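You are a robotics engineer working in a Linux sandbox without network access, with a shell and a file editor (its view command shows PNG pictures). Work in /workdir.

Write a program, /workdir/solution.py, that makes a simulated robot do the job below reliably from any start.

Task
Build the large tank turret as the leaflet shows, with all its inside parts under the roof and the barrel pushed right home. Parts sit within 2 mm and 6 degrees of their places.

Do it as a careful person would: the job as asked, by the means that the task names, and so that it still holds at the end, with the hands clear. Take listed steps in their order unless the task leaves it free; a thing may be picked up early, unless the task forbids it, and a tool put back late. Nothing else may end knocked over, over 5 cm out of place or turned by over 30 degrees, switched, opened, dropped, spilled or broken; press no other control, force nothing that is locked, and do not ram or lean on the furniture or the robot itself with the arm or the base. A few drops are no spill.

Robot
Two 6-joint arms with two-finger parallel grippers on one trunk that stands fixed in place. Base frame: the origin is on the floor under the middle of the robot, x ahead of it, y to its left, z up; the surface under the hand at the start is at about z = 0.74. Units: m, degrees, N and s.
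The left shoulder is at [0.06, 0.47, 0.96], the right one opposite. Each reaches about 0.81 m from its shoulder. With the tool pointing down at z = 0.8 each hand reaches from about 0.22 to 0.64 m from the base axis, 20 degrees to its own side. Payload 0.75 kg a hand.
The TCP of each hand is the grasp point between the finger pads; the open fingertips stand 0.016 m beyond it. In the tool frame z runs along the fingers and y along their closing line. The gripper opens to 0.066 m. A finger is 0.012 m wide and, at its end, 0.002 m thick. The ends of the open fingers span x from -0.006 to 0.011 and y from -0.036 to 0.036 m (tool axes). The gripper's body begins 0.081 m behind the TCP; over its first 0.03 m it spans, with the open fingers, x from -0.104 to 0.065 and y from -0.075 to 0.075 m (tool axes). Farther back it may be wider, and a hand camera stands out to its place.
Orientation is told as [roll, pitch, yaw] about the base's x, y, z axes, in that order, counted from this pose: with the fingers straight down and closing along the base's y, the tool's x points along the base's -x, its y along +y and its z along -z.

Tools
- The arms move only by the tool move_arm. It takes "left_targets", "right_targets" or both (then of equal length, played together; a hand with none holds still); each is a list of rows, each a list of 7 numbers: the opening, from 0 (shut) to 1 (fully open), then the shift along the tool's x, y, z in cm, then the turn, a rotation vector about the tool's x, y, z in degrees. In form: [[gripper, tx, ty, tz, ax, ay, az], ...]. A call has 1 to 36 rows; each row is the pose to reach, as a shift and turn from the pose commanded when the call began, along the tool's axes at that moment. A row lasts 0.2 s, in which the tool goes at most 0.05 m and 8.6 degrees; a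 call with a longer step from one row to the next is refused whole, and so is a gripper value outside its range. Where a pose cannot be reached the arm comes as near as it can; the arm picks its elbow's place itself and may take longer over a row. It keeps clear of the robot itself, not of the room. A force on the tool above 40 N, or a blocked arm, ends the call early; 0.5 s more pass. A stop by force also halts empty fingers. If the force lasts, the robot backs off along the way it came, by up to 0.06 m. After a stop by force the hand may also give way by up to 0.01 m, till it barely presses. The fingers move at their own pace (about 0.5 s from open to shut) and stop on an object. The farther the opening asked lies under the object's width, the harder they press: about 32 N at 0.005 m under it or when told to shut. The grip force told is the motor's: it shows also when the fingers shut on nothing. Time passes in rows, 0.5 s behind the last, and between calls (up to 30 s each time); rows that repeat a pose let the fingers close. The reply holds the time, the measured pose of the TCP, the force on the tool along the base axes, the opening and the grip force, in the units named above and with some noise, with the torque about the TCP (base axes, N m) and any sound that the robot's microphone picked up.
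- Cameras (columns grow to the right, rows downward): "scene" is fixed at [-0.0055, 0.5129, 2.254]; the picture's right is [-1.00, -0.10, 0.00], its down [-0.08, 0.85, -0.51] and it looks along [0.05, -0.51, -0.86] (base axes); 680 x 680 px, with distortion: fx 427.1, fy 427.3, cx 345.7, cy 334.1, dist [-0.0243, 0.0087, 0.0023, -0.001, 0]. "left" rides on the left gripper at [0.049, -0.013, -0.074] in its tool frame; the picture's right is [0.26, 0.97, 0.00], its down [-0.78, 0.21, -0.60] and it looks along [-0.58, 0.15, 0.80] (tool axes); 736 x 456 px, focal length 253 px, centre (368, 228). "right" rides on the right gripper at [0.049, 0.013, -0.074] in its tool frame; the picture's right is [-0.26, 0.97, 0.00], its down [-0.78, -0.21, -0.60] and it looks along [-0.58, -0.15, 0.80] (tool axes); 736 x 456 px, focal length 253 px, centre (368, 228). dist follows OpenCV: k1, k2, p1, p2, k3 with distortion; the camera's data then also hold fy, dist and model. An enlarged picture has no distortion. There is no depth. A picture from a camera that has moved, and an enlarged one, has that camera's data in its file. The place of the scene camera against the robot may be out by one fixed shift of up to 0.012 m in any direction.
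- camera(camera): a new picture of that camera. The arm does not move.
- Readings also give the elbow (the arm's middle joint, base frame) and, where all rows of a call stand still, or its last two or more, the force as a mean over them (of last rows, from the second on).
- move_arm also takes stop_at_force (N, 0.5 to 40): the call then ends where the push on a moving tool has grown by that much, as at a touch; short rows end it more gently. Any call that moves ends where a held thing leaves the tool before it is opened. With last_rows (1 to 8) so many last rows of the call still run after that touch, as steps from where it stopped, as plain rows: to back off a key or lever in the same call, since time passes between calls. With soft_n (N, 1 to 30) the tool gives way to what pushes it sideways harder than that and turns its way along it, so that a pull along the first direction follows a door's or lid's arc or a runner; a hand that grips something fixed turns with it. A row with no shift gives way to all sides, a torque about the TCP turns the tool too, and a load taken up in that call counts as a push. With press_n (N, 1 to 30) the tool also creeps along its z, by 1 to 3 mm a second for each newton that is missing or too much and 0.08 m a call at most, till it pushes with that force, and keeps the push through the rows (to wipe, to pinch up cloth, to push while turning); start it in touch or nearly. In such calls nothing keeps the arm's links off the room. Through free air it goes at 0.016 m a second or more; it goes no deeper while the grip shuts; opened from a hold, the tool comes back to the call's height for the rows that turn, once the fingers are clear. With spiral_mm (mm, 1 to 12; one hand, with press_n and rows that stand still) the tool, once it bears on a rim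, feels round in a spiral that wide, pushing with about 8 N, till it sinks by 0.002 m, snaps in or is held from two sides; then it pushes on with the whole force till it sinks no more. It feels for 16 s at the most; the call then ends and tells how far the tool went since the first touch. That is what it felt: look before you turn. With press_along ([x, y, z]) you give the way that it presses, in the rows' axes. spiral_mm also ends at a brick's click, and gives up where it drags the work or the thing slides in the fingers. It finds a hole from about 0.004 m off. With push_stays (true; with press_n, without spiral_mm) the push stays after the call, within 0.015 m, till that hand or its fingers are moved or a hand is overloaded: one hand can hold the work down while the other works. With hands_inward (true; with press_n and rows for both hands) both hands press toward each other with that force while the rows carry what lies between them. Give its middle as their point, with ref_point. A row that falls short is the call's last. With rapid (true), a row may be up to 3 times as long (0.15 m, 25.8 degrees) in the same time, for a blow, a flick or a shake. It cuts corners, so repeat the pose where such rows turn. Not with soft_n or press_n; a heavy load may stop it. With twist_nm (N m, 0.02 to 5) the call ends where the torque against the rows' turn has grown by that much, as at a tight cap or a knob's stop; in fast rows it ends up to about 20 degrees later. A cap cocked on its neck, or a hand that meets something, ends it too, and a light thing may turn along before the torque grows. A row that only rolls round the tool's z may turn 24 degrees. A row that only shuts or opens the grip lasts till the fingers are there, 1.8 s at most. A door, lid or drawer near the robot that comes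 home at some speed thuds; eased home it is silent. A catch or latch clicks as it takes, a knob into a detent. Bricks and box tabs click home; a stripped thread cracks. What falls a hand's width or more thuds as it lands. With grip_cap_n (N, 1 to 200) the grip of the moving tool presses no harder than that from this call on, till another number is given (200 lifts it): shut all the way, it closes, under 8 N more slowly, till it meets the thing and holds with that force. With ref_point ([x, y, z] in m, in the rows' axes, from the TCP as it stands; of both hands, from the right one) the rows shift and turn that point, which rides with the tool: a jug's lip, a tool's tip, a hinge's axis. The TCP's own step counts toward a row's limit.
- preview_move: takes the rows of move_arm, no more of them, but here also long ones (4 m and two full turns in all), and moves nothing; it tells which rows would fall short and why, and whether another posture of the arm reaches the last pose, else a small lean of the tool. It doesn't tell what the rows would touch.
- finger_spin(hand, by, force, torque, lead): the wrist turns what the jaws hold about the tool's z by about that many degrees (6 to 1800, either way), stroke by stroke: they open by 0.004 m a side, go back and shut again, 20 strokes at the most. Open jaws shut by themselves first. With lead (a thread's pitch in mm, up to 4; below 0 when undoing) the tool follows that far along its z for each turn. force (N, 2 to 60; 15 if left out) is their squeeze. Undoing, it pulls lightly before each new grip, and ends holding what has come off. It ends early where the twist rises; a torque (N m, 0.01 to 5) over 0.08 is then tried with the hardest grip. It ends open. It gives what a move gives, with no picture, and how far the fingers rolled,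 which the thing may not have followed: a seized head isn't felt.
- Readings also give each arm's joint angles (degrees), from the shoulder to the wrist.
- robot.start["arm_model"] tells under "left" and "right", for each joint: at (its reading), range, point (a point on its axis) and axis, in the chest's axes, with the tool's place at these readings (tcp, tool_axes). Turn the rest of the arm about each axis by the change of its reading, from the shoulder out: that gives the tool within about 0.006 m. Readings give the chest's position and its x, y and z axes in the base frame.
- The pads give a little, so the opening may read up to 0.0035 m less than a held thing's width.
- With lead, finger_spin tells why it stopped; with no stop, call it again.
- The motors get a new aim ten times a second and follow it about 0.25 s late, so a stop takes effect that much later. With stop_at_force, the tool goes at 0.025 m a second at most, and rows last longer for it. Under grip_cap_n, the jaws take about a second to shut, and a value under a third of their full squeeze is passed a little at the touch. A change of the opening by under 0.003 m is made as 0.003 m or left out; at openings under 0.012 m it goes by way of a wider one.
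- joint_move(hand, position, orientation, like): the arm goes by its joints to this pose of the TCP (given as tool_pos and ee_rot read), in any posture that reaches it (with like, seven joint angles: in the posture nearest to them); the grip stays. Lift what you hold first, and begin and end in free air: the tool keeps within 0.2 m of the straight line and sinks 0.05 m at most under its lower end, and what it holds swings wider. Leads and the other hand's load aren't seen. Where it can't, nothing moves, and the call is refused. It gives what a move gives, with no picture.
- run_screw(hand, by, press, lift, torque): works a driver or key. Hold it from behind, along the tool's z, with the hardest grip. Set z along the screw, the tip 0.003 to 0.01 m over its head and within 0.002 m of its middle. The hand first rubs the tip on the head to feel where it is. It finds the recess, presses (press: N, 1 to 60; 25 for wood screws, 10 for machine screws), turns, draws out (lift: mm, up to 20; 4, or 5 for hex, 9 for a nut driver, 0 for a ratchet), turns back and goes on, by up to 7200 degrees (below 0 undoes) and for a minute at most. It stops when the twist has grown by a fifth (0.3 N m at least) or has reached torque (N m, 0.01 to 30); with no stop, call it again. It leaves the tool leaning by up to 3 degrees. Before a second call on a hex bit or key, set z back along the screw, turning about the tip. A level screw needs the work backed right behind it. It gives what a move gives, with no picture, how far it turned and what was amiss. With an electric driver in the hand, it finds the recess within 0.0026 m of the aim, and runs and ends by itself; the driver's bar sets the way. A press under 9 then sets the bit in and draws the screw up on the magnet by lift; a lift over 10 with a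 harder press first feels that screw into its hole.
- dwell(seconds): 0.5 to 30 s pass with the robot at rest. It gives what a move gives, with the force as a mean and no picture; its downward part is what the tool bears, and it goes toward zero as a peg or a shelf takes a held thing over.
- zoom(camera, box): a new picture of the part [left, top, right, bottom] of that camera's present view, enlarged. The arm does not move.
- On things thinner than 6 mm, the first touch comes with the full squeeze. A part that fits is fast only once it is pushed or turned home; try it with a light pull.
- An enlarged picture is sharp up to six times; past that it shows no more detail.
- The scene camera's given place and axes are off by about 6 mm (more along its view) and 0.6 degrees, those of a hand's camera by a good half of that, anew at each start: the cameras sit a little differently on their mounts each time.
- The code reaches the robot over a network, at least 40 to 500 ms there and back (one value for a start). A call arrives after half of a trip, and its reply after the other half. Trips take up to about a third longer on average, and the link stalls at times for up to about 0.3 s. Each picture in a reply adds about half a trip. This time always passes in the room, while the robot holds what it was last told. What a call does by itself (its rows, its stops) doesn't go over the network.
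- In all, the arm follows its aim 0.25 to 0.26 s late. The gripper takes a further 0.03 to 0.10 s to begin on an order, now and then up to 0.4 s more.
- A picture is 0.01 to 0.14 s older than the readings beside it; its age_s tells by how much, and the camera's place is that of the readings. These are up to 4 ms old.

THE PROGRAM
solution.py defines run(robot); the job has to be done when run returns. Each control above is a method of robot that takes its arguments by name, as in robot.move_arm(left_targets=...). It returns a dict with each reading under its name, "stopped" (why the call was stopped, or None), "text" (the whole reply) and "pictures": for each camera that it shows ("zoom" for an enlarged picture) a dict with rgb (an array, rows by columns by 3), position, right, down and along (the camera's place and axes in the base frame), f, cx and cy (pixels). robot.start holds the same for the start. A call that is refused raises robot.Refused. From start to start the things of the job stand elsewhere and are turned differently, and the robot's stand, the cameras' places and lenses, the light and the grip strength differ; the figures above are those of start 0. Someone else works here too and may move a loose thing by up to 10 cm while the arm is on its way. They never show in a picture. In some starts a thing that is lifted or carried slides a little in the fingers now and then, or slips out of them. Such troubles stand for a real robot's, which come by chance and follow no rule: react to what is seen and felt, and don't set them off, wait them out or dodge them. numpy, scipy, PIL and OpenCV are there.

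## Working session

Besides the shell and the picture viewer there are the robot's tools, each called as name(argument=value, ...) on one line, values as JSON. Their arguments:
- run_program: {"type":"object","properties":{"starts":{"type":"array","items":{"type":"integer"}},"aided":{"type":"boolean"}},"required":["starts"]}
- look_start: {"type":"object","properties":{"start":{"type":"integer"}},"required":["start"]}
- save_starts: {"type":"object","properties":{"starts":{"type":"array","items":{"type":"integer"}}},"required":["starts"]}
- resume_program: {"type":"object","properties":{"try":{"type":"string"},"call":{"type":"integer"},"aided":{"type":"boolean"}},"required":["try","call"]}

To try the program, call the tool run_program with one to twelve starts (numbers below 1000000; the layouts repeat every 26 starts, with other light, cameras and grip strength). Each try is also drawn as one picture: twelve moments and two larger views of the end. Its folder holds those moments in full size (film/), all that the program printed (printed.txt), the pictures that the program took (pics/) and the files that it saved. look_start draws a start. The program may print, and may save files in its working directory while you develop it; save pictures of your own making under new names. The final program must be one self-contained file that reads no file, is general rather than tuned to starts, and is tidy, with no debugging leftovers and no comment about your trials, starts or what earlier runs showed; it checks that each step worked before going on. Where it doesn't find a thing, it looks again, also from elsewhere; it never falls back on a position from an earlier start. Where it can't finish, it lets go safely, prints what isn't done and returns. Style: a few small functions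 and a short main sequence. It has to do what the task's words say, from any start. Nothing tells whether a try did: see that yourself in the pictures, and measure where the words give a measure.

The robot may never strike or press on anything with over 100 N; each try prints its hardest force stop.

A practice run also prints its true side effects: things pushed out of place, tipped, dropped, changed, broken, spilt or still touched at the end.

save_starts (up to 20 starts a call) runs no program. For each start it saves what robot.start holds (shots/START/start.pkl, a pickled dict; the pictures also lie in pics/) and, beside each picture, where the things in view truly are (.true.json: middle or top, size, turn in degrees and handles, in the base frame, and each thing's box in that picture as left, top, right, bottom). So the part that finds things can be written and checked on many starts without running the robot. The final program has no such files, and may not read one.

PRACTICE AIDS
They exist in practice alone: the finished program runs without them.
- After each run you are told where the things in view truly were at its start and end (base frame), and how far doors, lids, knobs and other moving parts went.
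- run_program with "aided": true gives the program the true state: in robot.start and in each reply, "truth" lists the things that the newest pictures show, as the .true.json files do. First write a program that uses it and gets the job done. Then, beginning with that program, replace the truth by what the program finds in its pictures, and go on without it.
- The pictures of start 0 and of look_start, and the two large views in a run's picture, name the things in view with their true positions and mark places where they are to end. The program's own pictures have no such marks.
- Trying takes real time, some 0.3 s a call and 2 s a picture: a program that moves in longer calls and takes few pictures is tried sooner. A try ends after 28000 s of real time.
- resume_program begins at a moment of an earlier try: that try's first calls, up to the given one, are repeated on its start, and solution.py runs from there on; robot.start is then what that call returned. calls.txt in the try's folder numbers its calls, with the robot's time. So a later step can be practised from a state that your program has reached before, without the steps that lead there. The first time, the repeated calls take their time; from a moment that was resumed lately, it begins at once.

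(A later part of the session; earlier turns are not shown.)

View /workdir/pics/rect.png

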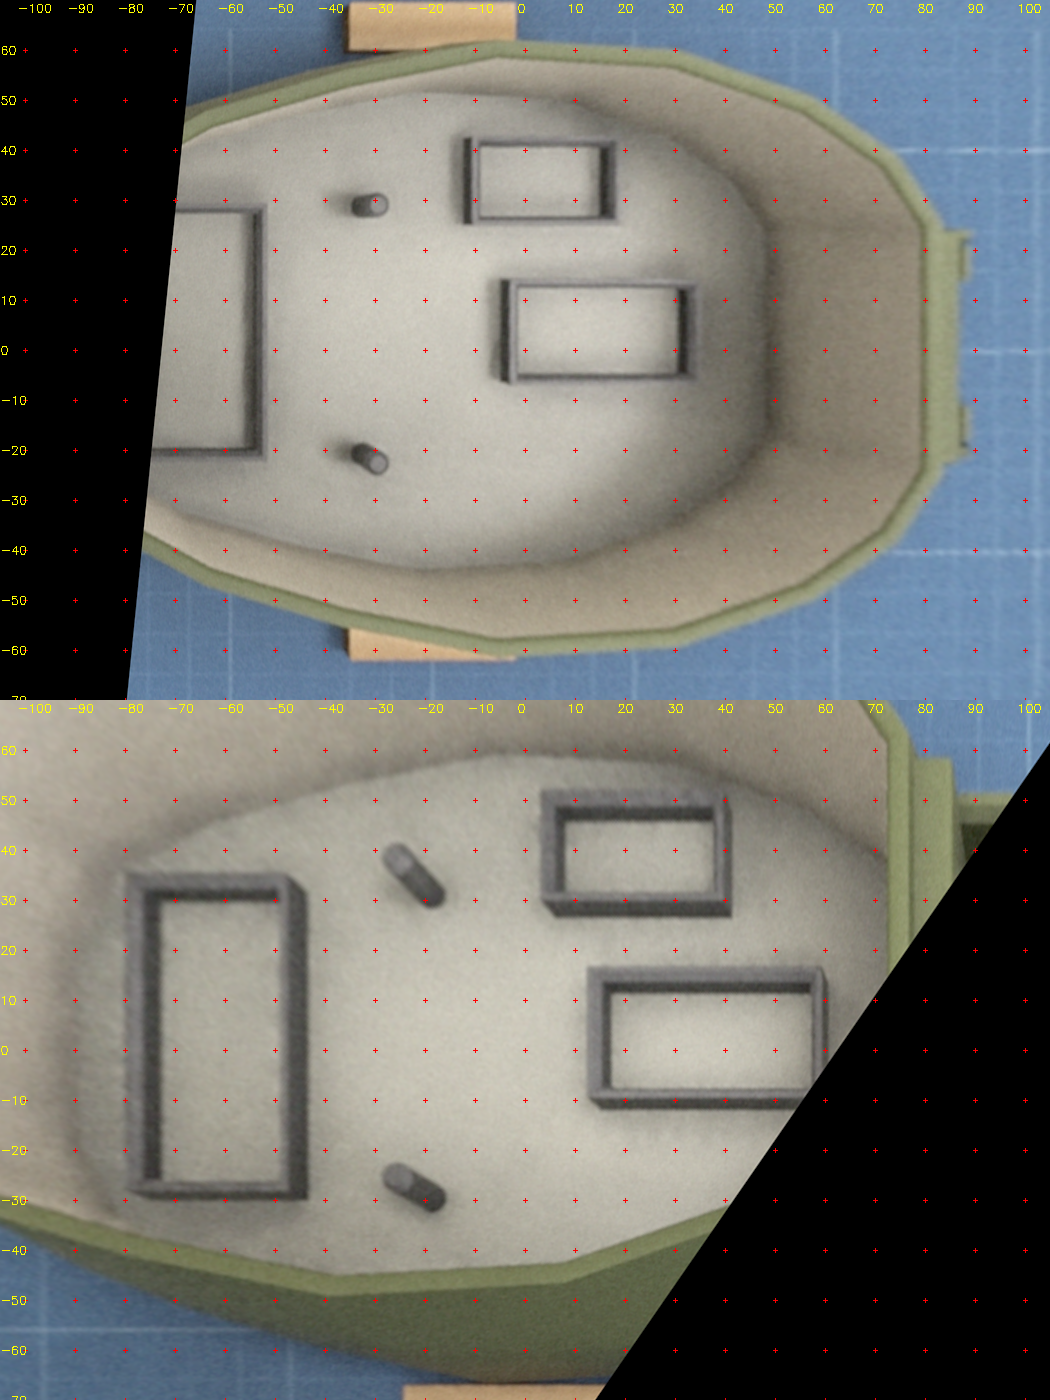

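```bash
cd /workdir; ls; ls dev runs pics; cat dev/base.py; cat dev/util.py
```

```text
dev
pics
runs
shots
solution.py
start0
dev:
allcams.py
base.py
boardfit.py
cams.pkl
cams2.pkl
kin.py
sheet.py
util.py

pics:
rect.png
sheet.png
sheet2.png

runs:
003_start0
004_start0
005_start0
006_start10
007_start10
008_start10
009_start10
010_start10
import json, pickle
import numpy as np
from PIL import Image
from scipy.spatial.transform import Rotation as Rot
R0 = np.diag([-1., 1, -1])
def rpy(r, p, y): return Rot.from_euler('xyz', [r, p, y], degrees=True).as_matrix() @ R0
def torpy(R): return Rot.from_matrix(R @ R0).as_euler('xyz', degrees=True)
def rot(ax, deg):
    v = np.zeros(3); v['xyz'.index(ax)] = deg
    return Rot.from_rotvec(v, degrees=True).as_matrix()
def ik(side, p, R):
    sg = 1 if side == 'left' else -1
    w = np.array(p) - 0.2 * R[:, 2] - [0.06, 0.47 * sg, 0.96]
    az = np.degrees(np.arctan2(w[1], w[0])); r = np.hypot(w[0], w[1]); d = np.linalg.norm(w)
    a, b = np.hypot(.3, .06), .3
    if d >= a + b: return None
    el = np.degrees(np.arccos((d * d - a * a - b * b) / (2 * a * b)))
    up = np.degrees(np.arctan2(r, w[2]) - np.arctan2(b * np.sin(np.radians(el)), a + b * np.cos(np.radians(el))))
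    q2, q4 = up - 11.31, el + 11.31
    F = rot('z', az) @ rot('y', q2 + q4)
    q5, q6, q7 = Rot.from_matrix(F.T @ R).as_euler('ZYZ', degrees=True)
    return np.array([-sg * az, q2, q4, -sg * q5, q6, -sg * q7])
def fk(side, q):
    sg = 1 if side == 'left' else -1
    A = rot('z', -sg * q[0]) @ rot('y', q[1]); F = A @ rot('y', q[2])
    R = F @ rot('z', -sg * q[3]) @ rot('y', q[4]) @ rot('z', -sg * q[5])
    return np.array([0.06, 0.47 * sg, 0.96]) + A @ [.06, 0, .3] + F @ [0, 0, .3] + R @ [0, 0, .2], R
CAM = {'left': (np.array([0.049, -0.013, -0.074]), np.array([[0.256, 0.9667, 0], [-0.7757, 0.2054, -0.5967], [-0.5768, 0.1528, 0.8025]]).T),
       'right': (np.array([0.049, 0.013, -0.074]), np.array([[-0.256, 0.9667, 0], [-0.7757, -0.2054, -0.5967], [-0.5768, -0.1528, 0.8025]]).T)}
def tool(az, tilt, spin=0):
    return rot('z', az) @ rot('y', -tilt) @ R0 @ rot('z', spin)
def ok(side, p, R):
    q = ik(side, p, R)
    return q is not None and q[1] < 67 and q[2] > 24 and q[2] < 160 and abs(q[3]) < 110 and 18 < q[4] < 120 and abs(q[5]) < 165
class Arm:
    def __init__(s, robot, side):
        s.robot, s.side = robot, side
        s.last = robot.start; s.g = 1.0; s.sync()
    def sync(s): s.p, s.R = s.pos(), s.rot()
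    def pos(s): return np.array(s.last[s.side + '_tool_pos'])
    def rot(s): return rpy(*s.last[s.side + '_ee_rot'])
    def play(s, poses, g=None, hold=1, quiet=False, **kw):
        s.g = s.g if g is None else g
        rows = [[s.g, *(100 * s.R.T @ (p - s.p)), *Rot.from_matrix(s.R.T @ R).as_rotvec(degrees=True)] for p, R in poses]
        rows += [rows[-1]] * hold
        s.last = s.robot.move_arm(**{s.side + '_targets': [[float(x) for x in r] for r in rows]}, **kw)
        s.p, s.R = poses[-1]
        head = s.last['text'].split('time_s')[0]
        if not quiet: print(s.side, 'cmd', s.p.round(4), torpy(s.R).round(1), 'err', (1000*(s.pos()-s.p)).round(1), Rot.from_matrix(s.rot()@s.R.T).as_rotvec(degrees=True).round(1), s.last[s.side+'_wrist_force'], s.last[s.side+'_joint angles'], head)
        if s.last['stopped']: s.sync()
        return s.last
    def go(s, p=None, R=None, step=0.04, turn=8.0, **kw):
        p = s.p if p is None else np.array(p, float); R = s.R if R is None else R
        w = Rot.from_matrix(s.R.T @ R).as_rotvec(degrees=True)
        n = max(1, int(np.ceil(max(np.linalg.norm(p - s.p) / step, np.linalg.norm(w) / turn))))
        return s.play([(s.p + (p - s.p) * k / n, s.R @ Rot.from_rotvec(w * k / n, degrees=True).as_matrix()) for k in range(1, n + 1)], **kw)
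    def swing(s, p, R, zmin=0.88, **kw):
        a, b = ik(s.side, s.p, s.R), ik(s.side, p, R)
        T = np.linspace(0, 1, 121); P = [fk(s.side, a + (b - a) * t) for t in T]
        z0, z1 = s.p[2], p[2]
        for t, (pp, _) in zip(T, P): pp[2] = max(pp[2], min(zmin, z0 + t * .5, z1 + (1 - t) * .5))
        out, cur = [], (s.p, s.R)
        for k in range(1, len(P)):
            if np.linalg.norm(P[k][0] - cur[0]) > .045 or Rot.from_matrix(cur[1].T @ P[k][1]).magnitude() > np.radians(8):
                cur = P[k - 1]; out.append(cur)
        out.append((np.array(p, float), R))
        while len(out) > 20:
            s.play(out[:20], hold=0); out = out[20:]
        return s.play(out, **kw)
def shot(robot, cam, name, box=None):
    r = robot.zoom(camera=cam, box=box) if box else robot.camera(camera=cam)
    p = r['pictures']['zoom' if box else cam]
    Image.fromarray(p['rgb']).save(name + '.png')
    pickle.dump(({k: v for k, v in p.items() if k != 'rgb'}, r.get('truth')), open(name + '.pkl', 'wb'))
    return p
def zoom_at(robot, cam, c, P, size, name):
    q = np.array([c['right'], c['down'], c['along']]) @ (np.array(P) - c['position'])
    u, v = c['cx'] + c['f'] * q[0] / q[2], c['cy'] + c['f'] * q[1] / q[2]
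    h = min(227, max(38, size * c['f'] / q[2] / 2)); w = h * 736 / 456
    u = min(max(u, w), 736 - w); v = min(max(v, h), 456 - h)
    return shot(robot, cam, name, [int(u - w), int(v - h), int(u + w), int(v + h)])
def viewer(robot, A):
    def view(side, name, P, size, az, tilt, dist, extra=(), spin=0):
        for t in np.arange(tilt, -30, -5):
            R = tool(az, t, spin); P = np.array(P)
            p = P - dist * R[:, 2] - 0.012 * R[:, 0]
            if ok(side, p, R): break
        else:
            print('skip', name); return
        print(name, 'tilt', t)
        a = A[side]
        a.swing(p, R, hold=3)
        if np.linalg.norm(a.pos() - a.p) > .02: raise SystemExit
        c = shot(robot, side, name)
        pickle.dump({k: v for k, v in a.last.items() if k != 'pictures'}, open(name + '_r.pkl', 'wb'))
        zoom_at(robot, side, c, P, size, name + 'z')
        for k, (Q, sz) in enumerate(extra): zoom_at(robot, side, c, Q, sz, name + 'z%d' % k)
    return view
import pickle, json, numpy as np, cv2
from PIL import Image
def load(path):
    p, t = pickle.load(open(path + '.pkl', 'rb')); p = dict(p)
    p['rgb'] = np.array(Image.open(path + '.png').convert('RGB')); return p
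def rectify(p, x0, x1, y0, y1, z, res):
    R = np.array([p['right'], p['down'], p['along']])
    X, Y = np.meshgrid(np.arange(x1, x0, -res), np.arange(y1, y0, -res), indexing='ij')
    q = (np.stack([X, Y, 0 * X + z], -1) - p['position']) @ R.T
    return cv2.remap(p['rgb'], (p['cx'] + p['f'] * q[..., 0] / q[..., 2]).astype('f4'), (p['cy'] + p['f'] * q[..., 1] / q[..., 2]).astype('f4'), cv2.INTER_CUBIC)
def cpic(name, suffix=''):
    n, T = pickle.load(open('/workdir/dev/cams2.pkl', 'rb'))[name]
    p = load('/workdir/' + n + suffix); p['T'] = T
    if suffix:
        f = load('/workdir/' + n)
        def cT(p):
            u,_,v=np.linalg.svd(np.array([p['right'],p['down'],p['along']]).T); T=np.eye(4); T[:3,:3]=u@v; T[:3,3]=np.array(p['position'])*1000; return T
        p['T'] = T @ np.linalg.inv(cT(f)) @ cT(p)
    return p
def plane(p, O, U, V, ur, vr, res, tick=10):
    "rectify onto plane O+uU+vV (board mm), draw ticks"
    C = np.linalg.inv(p['T']); u, v = np.meshgrid(np.arange(ur[0], ur[1], res), np.arange(vr[1], vr[0], -res))
    q = (np.array(O) + u[..., None] * np.array(U) + v[..., None] * np.array(V)) @ C[:3, :3].T + C[:3, 3]
    im = cv2.remap(p['rgb'], (p['cx'] - .5 + p['f'] * q[..., 0] / q[..., 2]).astype('f4'), (p['cy'] - .5 + p['f'] * q[..., 1] / q[..., 2]).astype('f4'), cv2.INTER_CUBIC)
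    im = (255 * (im / 255) ** .7).astype('u1')
    for a in range(int(np.ceil(ur[0] / tick)) * tick, int(ur[1]), tick):
        x = int(round((a - ur[0]) / res)); cv2.putText(im, str(a), (x - 8, 12), 0, .4, (255, 255, 0), 1)
        for b in range(int(np.ceil(vr[0] / tick)) * tick, int(vr[1]), tick):
            y = int(round((vr[1] - b) / res)); cv2.drawMarker(im, (x, y), (255, 0, 0), cv2.MARKER_CROSS, 5); cv2.putText(im, str(b), (0, y + 4), 0, .4, (255, 255, 0), 1)
    return im
```

```bash
cd /workdir; cat dev/boardfit.py; cat dev/kin.py; cat dev/allcams.py; cat dev/sheet.py
```

```text
import sys; sys.path.insert(0,'/workdir/dev')
from util import *
from scipy.spatial.transform import Rotation as Rot
def T_(R=np.eye(3), p=(0,0,0)):
    T=np.eye(4); T[:3,:3]=R; T[:3,3]=p; return T
def camT(p): 
    R=np.array([p['right'],p['down'],p['along']]).T; u,_,v=np.linalg.svd(R); return T_(u@v, np.array(p['position'])*1000)
def ap(T,P): return P@T[:3,:3].T+T[:3,3]
def proj(p,Q): return Q[...,:2]/Q[...,2:]*p['f']+[p['cx'],p['cy']]
def samp(img,uv): return cv2.remap(img,(uv[...,0]-OFF).astype('f4'),(uv[...,1]-OFF).astype('f4'),cv2.INTER_LINEAR,borderValue=0)
OFF=0.5
def lines(step):
    P,D,K=[],[],[]
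    for x in range(-130,131,10):
        if x%step==0:
            for y in np.arange(-375,380,10): P.append([x,y,0]);D.append([0,1,0]);K.append(x+2000)
    for y in range(-380,381,10):
        if y%step==0:
            for x in np.arange(-125,130,10): P.append([x,y,0]);D.append([1,0,0]);K.append(y)
    return np.array(P,float),np.array(D,float),np.array(K)
def ridge(p):
    im=p['rgb'].astype('f4'); b=cv2.GaussianBlur(im,(0,0),1.5)
    blue=(b[...,2]>1.18*b[...,0]+4)&(b[...,1]>b[...,0])
    blue=cv2.erode(blue.astype('u1'),np.ones((7,7)))
    g=np.log(im[...,0]+im[...,1]+20)
    return (cv2.GaussianBlur(g,(0,0),.9)-cv2.GaussianBlur(g,(0,0),2.2))*blue, blue
def coarse(p,T):
    "T: board<-camera guess"
    r,blue=ridge(p)
    v,u=np.nonzero(r>np.percentile(r[blue>0],88)); w=np.minimum(r[v,u],.05)
    d=np.c_[(u+.5-p['cx'])/p['f'],(v+.5-p['cy'])/p['f'],np.ones(len(u))]; d/=np.linalg.norm(d,axis=1)[:,None]
    def sharp(R):
        e=d@R.T; s=0
        for k in (0,1):
            a=np.arctan2(e[:,k],-e[:,2]); h=np.bincount(((a+3.2)*200).astype(int),w,1300)
            s+=((h-cv2.blur(h[None],(9,1))[0])**2).sum()
        return s
    R=T[:3,:3]; rng=np.random.default_rng(0)
    for span,n in [(6,2500),(1.5,400),(.4,200)]:
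        c=[Rot.from_rotvec(x,degrees=True).as_matrix()@R for x in rng.uniform(-span,span,(n,3))]+[R]
        R=max(c,key=sharp)
    e=d@R.T; ok=e[:,2]<-.3; t=e[ok,:2]/-e[ok,2:]; ww=w[ok]
    best=max(((np.abs(z).sum(),h,z) for h in np.arange(T[2,3]-20,T[2,3]+20,.5) for z in [sum((ww[:,None]*np.exp(2j*np.pi*k*t*h/50)).sum(0)*0 for k in [1])+0] ),key=lambda a:a[0]) if 0 else None
    bs=-1
    for h in np.arange(T[2,3]-20,T[2,3]+20,.5):
        s=0;ph=[]
        for k in (0,1):
            hh=np.bincount(((t[:,k]*h)%50*2).astype(int)%100,ww,100); hh=hh+np.roll(hh,1)+np.roll(hh,-1); s+=hh.max(); ph.append(-(hh.argmax()+.5)/2)
        if s>bs: bs,pos=s,[T[k,3]+(ph[k]-T[k,3]+25)%50-25 for k in (0,1)]+[h]
    return T_(R,pos)
def refine(p,T,shift=None):
    r,blue=ridge(p); C=np.linalg.inv(T)
    for it,(step,rg) in enumerate([(50,4),(50,3),(50,2),(10,2),(10,1.5),(10,1.5)]):
        P,D,K=lines(step)
        if shift: P=P+np.array([shift.get(k,0) for k in K])[:,None]*D[:,[1,0,2]]
        Q=ap(C,P); m=Q[:,2]>20; P,D,K,Q=P[m],D[m],K[m],Q[m]
        uv=proj(p,Q); tg=proj(p,ap(C,P+D))-uv; n=np.c_[-tg[:,1],tg[:,0]]; n/=np.linalg.norm(n,axis=1)[:,None]
        sc=((proj(p,ap(C,P+D[:,[1,0,2]]))-uv)*n).sum(1)
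        s=np.arange(-rg-.5,rg+.6,.5)
        pr=np.mean([samp(r,uv[:,None]+a*tg[:,None]+s[None,:,None]*n[:,None]) for a in (-3,-1.5,0,1.5,3)],0)
        j=pr[:,1:-1].argmax(1)+1; i=np.arange(len(j)); a,b,c=pr[i,j-1],pr[i,j],pr[i,j+1]
        m=(b>.006)&(b>=a)&(b>=c)&((np.abs(sc)>.7)|(K%50==0))
        e=s[j]+.25*(a-c)/np.minimum(a-2*b+c,-1e-9)
        g=np.c_[n,-(n*Q[:,:2]).sum(1)/Q[:,2]]*p['f']/Q[:,2:]
        J=np.c_[np.cross(Q,g),g][m]; e=e[m]; w0=np.minimum(b[m],.03); x=np.zeros(6)
        for _ in range(4):
            w=w0/(1+((e-J@x)/(rg/4))**2); x=np.linalg.solve(J.T@(J*w[:,None]),J.T@(w*e))
        C=T_(Rot.from_rotvec(x[:3]).as_matrix(),x[3:])@C
    res=e-J@x
    return np.linalg.inv(C), np.median(np.abs(res)), m.sum(), (K[m],res/sc[m],w*sc[m]**2)
if __name__=='__main__':
    import glob
    B=T_(p=[435,50,748]); out={}; allr=[]
    names=[f[:-6] for f in sorted(glob.glob('runs/007_start10/*_r.pkl'))]+['runs/006_start10/shell_'+c for c in 'abceg']+['runs/006_start10/breech_%d'%k for k in range(3)]
    for n in names:
        p=load(n); T0=np.linalg.inv(B)@camT(p)
        T,med,cnt,rs=refine(p,coarse(p,T0)); out[n]=T; allr.append(rs)
        print(n[16:].ljust(10),'dp',(T[:3,3]-T0[:3,3]).round(1),'dR',Rot.from_matrix(T[:3,:3]@T0[:3,:3].T).as_rotvec(degrees=True).round(2),'med %.2f'%med,cnt)
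    pickle.dump(out,open('dev/cams.pkl','wb'))
    K,r,w=map(np.concatenate,zip(*allr))
    print({int(k):round(float(np.average(r[K==k],weights=w[K==k])),2) for k in np.unique(K) if (K==k).sum()>30})
import sys; sys.path.insert(0,'/workdir/dev')
from boardfit import *
import base
from scipy.optimize import least_squares
np.set_printoptions(suppress=True,linewidth=200,precision=2)
cams=pickle.load(open('dev/cams.pkl','rb'))
for side in ['left','right']:
    D=[]
    for n,T in cams.items():
        if '007' not in n or n.split('/')[-1] in ('roof_2','small_2','wide_1'): continue
        r=pickle.load(open(n+'_r.pkl','rb')); p=load(n)
        if np.linalg.norm(p['position']-r[side+'_tool_pos'])>.1: continue
        tool=T_(base.rpy(*r[side+'_ee_rot']),np.array(r[side+'_tool_pos'])*1000)
        D.append((base.ik(side,tool[:3,3]/1000,tool[:3,:3]),camT(p),T_(p=[435,50,748])@T,n))
    def FK(q): p,R=base.fk(side,q); return T_(R,p*1000)
    def ex(x): return T_(Rot.from_rotvec(x[:3],degrees=True).as_matrix(),x[3:6])
    def res(x,sag):
        o=[]
        for q,C,Ct,n in D:
            dq=x[:6].copy()
            if sag: dq[1]+=x[18]*np.sin(np.radians(q[1]+11))+x[19]*np.sin(np.radians(q[1]+q[2])); dq[2]+=x[20]*np.sin(np.radians(q[1]+q[2])); dq[4]+=x[21]*np.sin(np.radians(q[1]+q[2]+q[4]))
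            P=ex(x[12:18])@FK(q+dq)@np.linalg.inv(FK(q))@C@ex(x[6:12])
            o+=[*(Ct[:3,3]-P[:3,3]),*(5*Rot.from_matrix(Ct[:3,:3]@P[:3,:3].T).as_rotvec(degrees=True))]
        return np.r_[o,x/np.r_[[3]*6,[.5]*3,[3]*3,[.01]*3,[.5]*3,[2]*4]*.3]
    for sag in (0,1):
        s=least_squares(res,np.zeros(22),args=(sag,)); print(side,sag,s.x); r=s.fun[:-22].reshape(-1,6)/[1,1,1,5,5,5]; print('rms',np.sqrt((r**2).mean(0)))
    print(r)
import sys; sys.path.insert(0,'/workdir/dev')
from boardfit import *
import base, glob
np.set_printoptions(suppress=True,linewidth=200,precision=2)
X={'left':[0.55,-0.02,0.01,-1.8,0.4,-0.17,-0.04,0.11,-0.05,-1.63,1.55,0.85,0.03,-0.02,0,0.85,1.28,-0.7],'right':[-0.57,-0.11,0.27,1.93,-0.48,-0.09,0.16,0.01,-0.11,-4.17,-5.93,4.58,-0.01,-0.02,0,0.98,-2.35,0.68]}
def ex(x): return T_(Rot.from_rotvec(x[:3],degrees=True).as_matrix(),x[3:6])
def prior(p,side):
    def FK(q): p,R=base.fk(side,q); return T_(R,p*1000)
    C=camT(p); M=T_(base.CAM[side][1],base.CAM[side][0]*1000); t=C@np.linalg.inv(M)
    q=base.ik(side,t[:3,3]/1000,Rot.from_matrix(t[:3,:3]).as_matrix()); x=np.array(X[side])
    return T_(p=[-435,-50,-748])@ex(x[12:])@FK(q+x[:6])@np.linalg.inv(FK(q))@C@ex(x[6:12])
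out={}
names=[f[:-6] for r in ('007','010') for f in sorted(glob.glob(f'runs/{r}_start10/*_r.pkl'))]+['runs/006_start10/shell_'+c for c in 'abceg']+['runs/006_start10/breech_%d'%k for k in range(3)]+[f[:-4] for f in glob.glob('runs/010_start10/h*_[012].pkl')]
for n in names:
    p=load(n); b=n.split('/')[-1]
    side='left' if b.split('_')[0] in ('radio','roof','seat','seatb','breech','hcupola','hwide','hmantlet') or b in ['shell_'+c for c in 'abcijk'] else 'right'
    T0=prior(p,side)
    try:
        T,med,cnt,_=refine(p,T0); T,med,cnt,_=refine(p,T)
    except Exception: T,med,cnt=T0,9,0
    d=T[:3,3]-T0[:3,3]
    if np.linalg.norm(d)>4 or cnt<100: T=T0; med=9
    out[b]=(n,T); print(b,d,round(med,2),cnt,end=' | ')
pickle.dump(out,open('dev/cams2.pkl','wb'))
import sys
from PIL import Image, ImageDraw
def sheet(files, cols=2, scale=1.0, out='/workdir/pics/sheet.png', flip=True):
    w,h=int(736*scale),int(456*scale)
    W=Image.new('RGB',(cols*w,((len(files)+cols-1)//cols)*h))
    for k,f in enumerate(files):
        try: im=Image.open(f).convert('RGB')
        except FileNotFoundError: continue
        if flip: im=im.rotate(180)
        im=im.resize((w,h),Image.LANCZOS); ImageDraw.Draw(im).text((4,4),f.split('/')[-1],fill=(255,255,0))
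        W.paste(im,(k%cols*w,k//cols*h))
    W.save(out)
if __name__=='__main__':
    d=sys.argv[1]; sheet([f'{d}/{n}.png' for n in sys.argv[4:]],int(sys.argv[2]),float(sys.argv[3]))
```

```bash
cd /workdir; ls start0/pics shots/3 shots/3/pics runs/010_start10; cat shots/3/pics/000_scene.true.json | head -c 3500
```

```text
runs/010_start10:
breech_a.pkl
breech_a.png
breech_a_r.pkl
breech_az.pkl
breech_az.png
breech_b.pkl
breech_b.png
breech_b_r.pkl
breech_bz.pkl
breech_bz.png
calls.txt
film
film.png
hcupola_0.pkl
hcupola_0.png
hcupola_0z.pkl
hcupola_0z.png
hcupola_1.pkl
hcupola_1.png
hcupola_1z.pkl
hcupola_1z.png
hcupola_own.pkl
hcupola_own.png
hmantlet_0.pkl
hmantlet_0.png
hmantlet_0z.pkl
hmantlet_0z.png
hmantlet_1.pkl
hmantlet_1.png
hmantlet_1z.pkl
hmantlet_1z.png
hmantlet_2.pkl
hmantlet_2.png
hmantlet_2z.pkl
hmantlet_2z.png
hmantlet_own.pkl
hmantlet_own.png
hroof_0.pkl
hroof_0.png
hroof_0z.pkl
hroof_0z.png
hroof_1.pkl
hroof_1.png
hroof_1z.pkl
hroof_1z.png
hroof_2.pkl
hroof_2.png
hroof_2z.pkl
hroof_2z.png
hroof_own.pkl
hroof_own.png
hseat_0.pkl
hseat_0.png
hseat_0z.pkl
hseat_0z.png
hseat_1.pkl
hseat_1.png
hseat_1z.pkl
hseat_1z.png
hseat_own.pkl
hseat_own.png
hwide_0.pkl
hwide_0.png
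hwide_0z.pkl
hwide_0z.png
hwide_1.pkl
hwide_1.png
hwide_1z.pkl
hwide_1z.png
hwide_own.pkl
hwide_own.png
pics
printed.txt
roof_a.pkl
roof_a.png
roof_a_r.pkl
roof_az.pkl
roof_az.png
roof_az0.pkl
roof_az0.png
roof_b.pkl
roof_b.png
roof_b_r.pkl
roof_bz.pkl
roof_bz.png
shell_i.pkl
shell_i.png
shell_i_r.pkl
shell_iz.pkl
shell_iz.png
shell_iz0.pkl
shell_iz0.png
shell_iz1.pkl
shell_iz1.png
shell_iz2.pkl
shell_iz2.png
shell_j.pkl
shell_j.png
shell_j_r.pkl
shell_jz.pkl
shell_jz.png
shell_jz0.pkl
shell_jz0.png
shell_jz1.pkl
shell_jz1.png
shell_jz2.pkl
shell_jz2.png
shell_k.pkl
shell_k.png
shell_k_r.pkl
shell_kz.pkl
shell_kz.png
shell_l.pkl
shell_l.png
shell_l_r.pkl
shell_lz.pkl
shell_lz.png
shell_lz0.pkl
shell_lz0.png
shell_m.pkl
shell_m.png
shell_m_r.pkl
shell_mz.pkl
shell_mz.png
solution.py

shots/3:
pics
start.pkl

shots/3/pics:
000_left.json
000_left.png
000_left.true.json
000_right.json
000_right.png
000_right.true.json
000_scene.json
000_scene.png
000_scene.true.json

start0/pics:
000_left.json
000_left.png
000_right.json
000_right.png
000_scene.json
000_scene.png
{"time_s": 0.0, "things": [{"name": "model breech", "centre": [0.441, 0.353, 0.766], "size": [0.072, 0.024, 0.037], "yaw": -99.0, "tilt": 0, "foot_top_z": [0.748, 0.785], "box": [431, 124, 439, 137]}, {"name": "model radio", "centre": [0.631, 0.194, 0.761], "size": [0.03, 0.016, 0.027], "yaw": 58.0, "tilt": 0, "foot_top_z": [0.748, 0.775]}, {"name": "stowage rack", "centre": [0.327, 0.108, 0.761], "size": [0.026, 0.056, 0.03], "yaw": -73.0, "tilt": 13, "foot_top_z": [0.74, 0.783], "box": [432, 152, 445, 164]}, {"name": "round turret seat", "centre": [0.441, 0.091, 0.761], "size": [0.022, 0.022, 0.026], "yaw": -50.0, "tilt": 0, "foot_top_z": [0.748, 0.774]}, {"name": "round turret seat", "centre": [0.435, 0.047, 0.761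], "size": [0.022, 0.022, 0.026], "yaw": -13.0, "tilt": 0, "foot_top_z": [0.748, 0.774]}, {"name": "turret roof", "centre": [0.566, 0.35, 0.76], "size": [0.175, 0.123, 0.024], "yaw": -116.0, "tilt": 0, "foot_top_z": [0.748, 0.771], "box": [445, 120, 470, 138]}, {"name": "turret cupola", "centre": [0.517, -0.288, 0.759], "size": [0.046, 0.046, 0.022], "yaw": 120.0, "tilt": 0, "foot_top_z": [0.748, 0.77], "box": [514, 188, 526, 197]}, {"name": "wide cupola hatch", "centre": [0.512, -0.358, 0.758], "size": [0.042, 0.042, 0.021], "yaw": 96.0, "tilt": 0, "foot_top_z": [0.748, 0.769], "box": [523, 198, 533, 205]}, {"name": "small roof hatch", "centre": [0.536, -0.172, 0.757], "size": [0.034, 0.034, 0.019], "yaw": -116.0, "tilt": 0, "foot_top_z": [0.748, 0.767], "box": [505, 176, 513, 183]}, {"name": "turret mantlet", "centre": [0.577, -0.111, 0.763], "size": [0.032, 0.04, 0.038], "yaw": 11.0, "tilt": 16, "foot_top_z": [0.74, 0.786], "box": [503, 165, 514, 176]}, {"name": "model barrel", "centre": [0.349, -0.062, 0.754], "size": [0.237, 0.013, 0.013], "yaw": 72.0, "tilt": 1, "foot_top_z": [0.746, 0.761]}, {"name": "turret project board", "centre": [0.485, 0.0, 0.752], "size": [0.8, 0.3, 0.025], "yaw": -90.0, "tilt": 0, "foot_top_z": [0.74, 0.765], "box": [412, 128, 558, 218]}, {"name": "large turret shell", "centre": [0.54, 0.049, 0.773], "size": [0.196, 0.134, 0.05], "yaw": -90.0, "tilt": 0, "foot_top_z": [0.748, 0.798], "box": [467, 140, 501, 169]}]}
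```

View /workdir/start0/pics/000_scene.png

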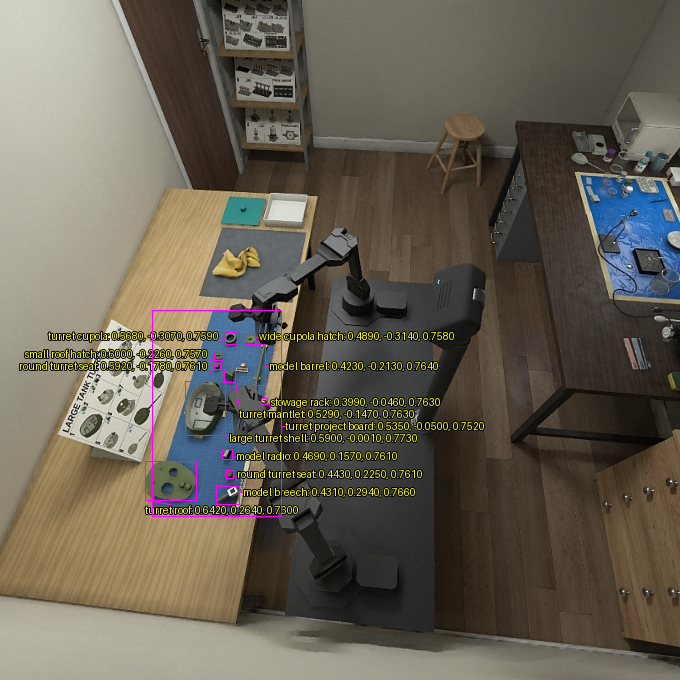

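```bash
cd /workdir; python dev/sheet.py runs/010_start10 2 1.0 shell_iz shell_jz shell_kz shell_lz shell_mz shell_lz0
```

```text
(no output)
```

View /workdir/pics/sheet.png

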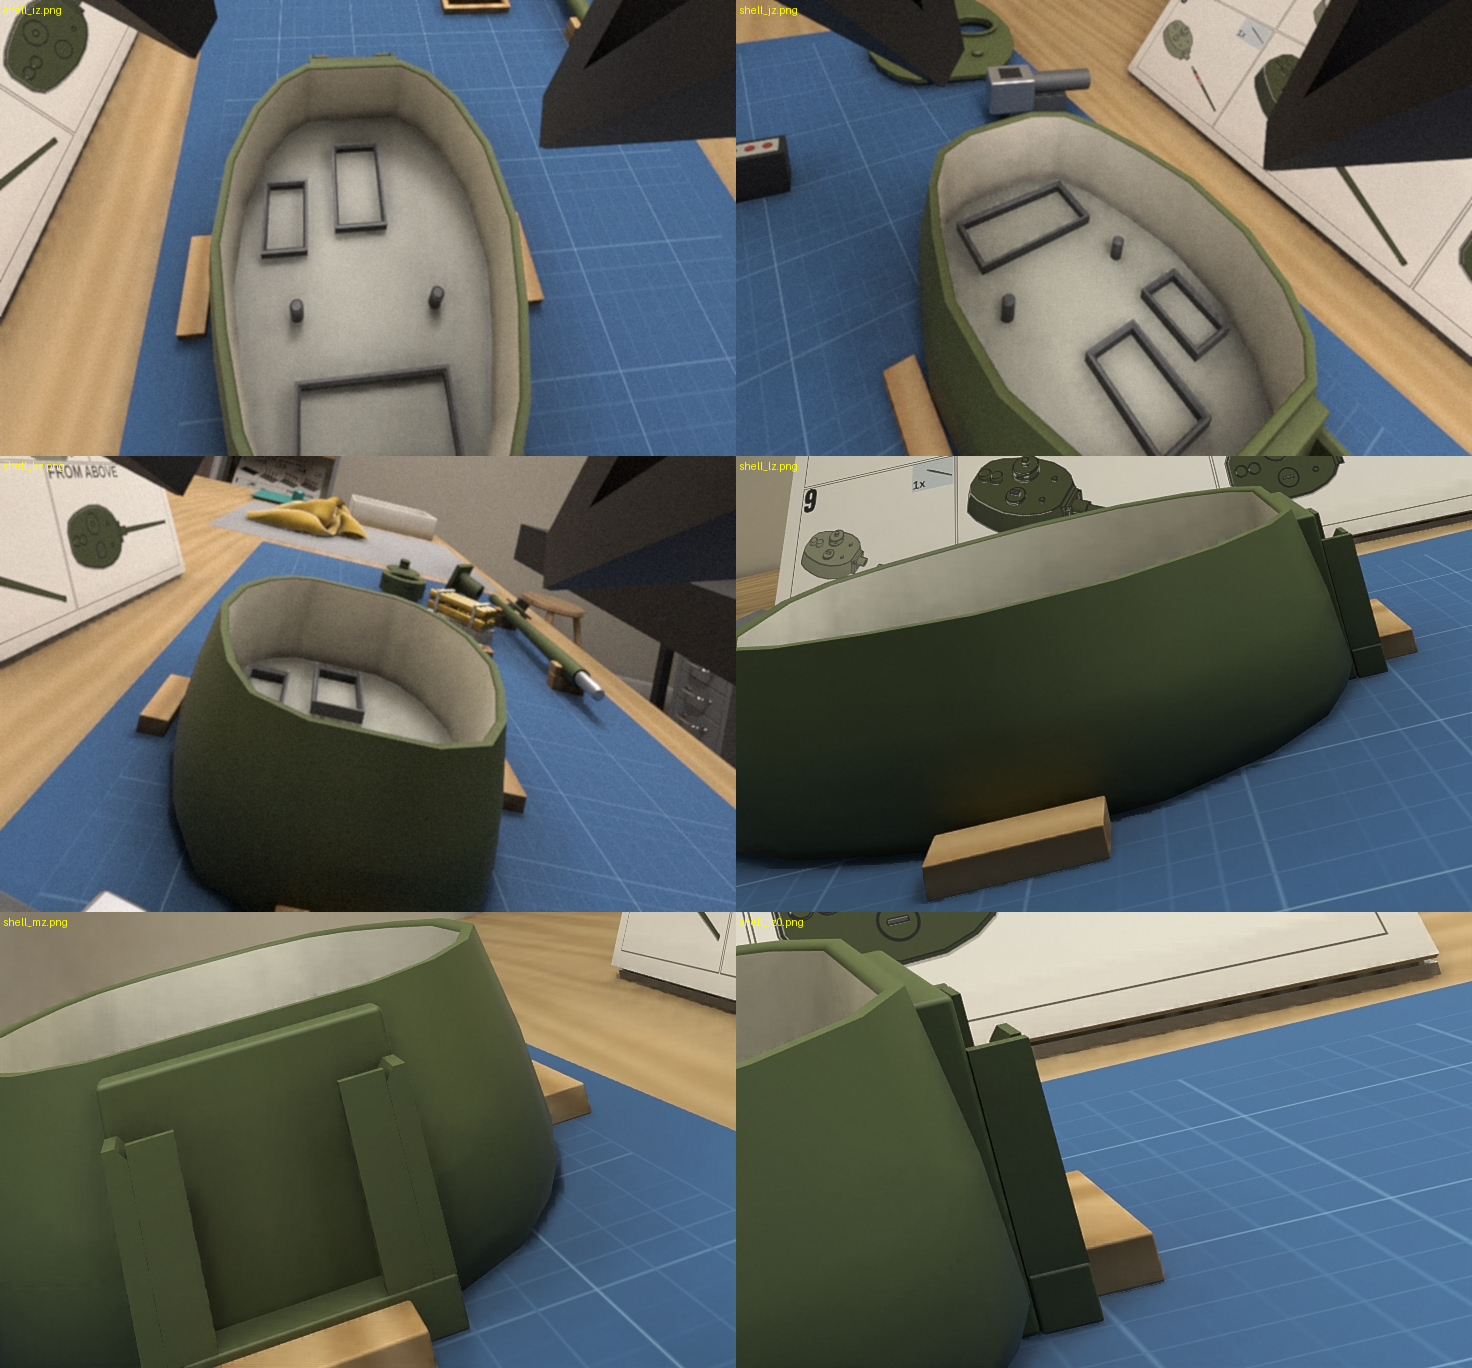

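```bash
cd /workdir; python dev/sheet.py runs/007_start10 3 0.8 radio_0z radio_1z radio_2z rack_0z rack_1z rack_2z seat_0z seatb_0z seatb_1z; cp pics/sheet.png pics/sheet2.png; python dev/sheet.py runs/007_start10 3 0.8 cupola_0z cupola_1z cupola_2z wide_0z wide_1z wide_2z small_0z small_1z small_2z mantlet_0z mantlet_1z mantlet_2z
```

```text
(no output)
```

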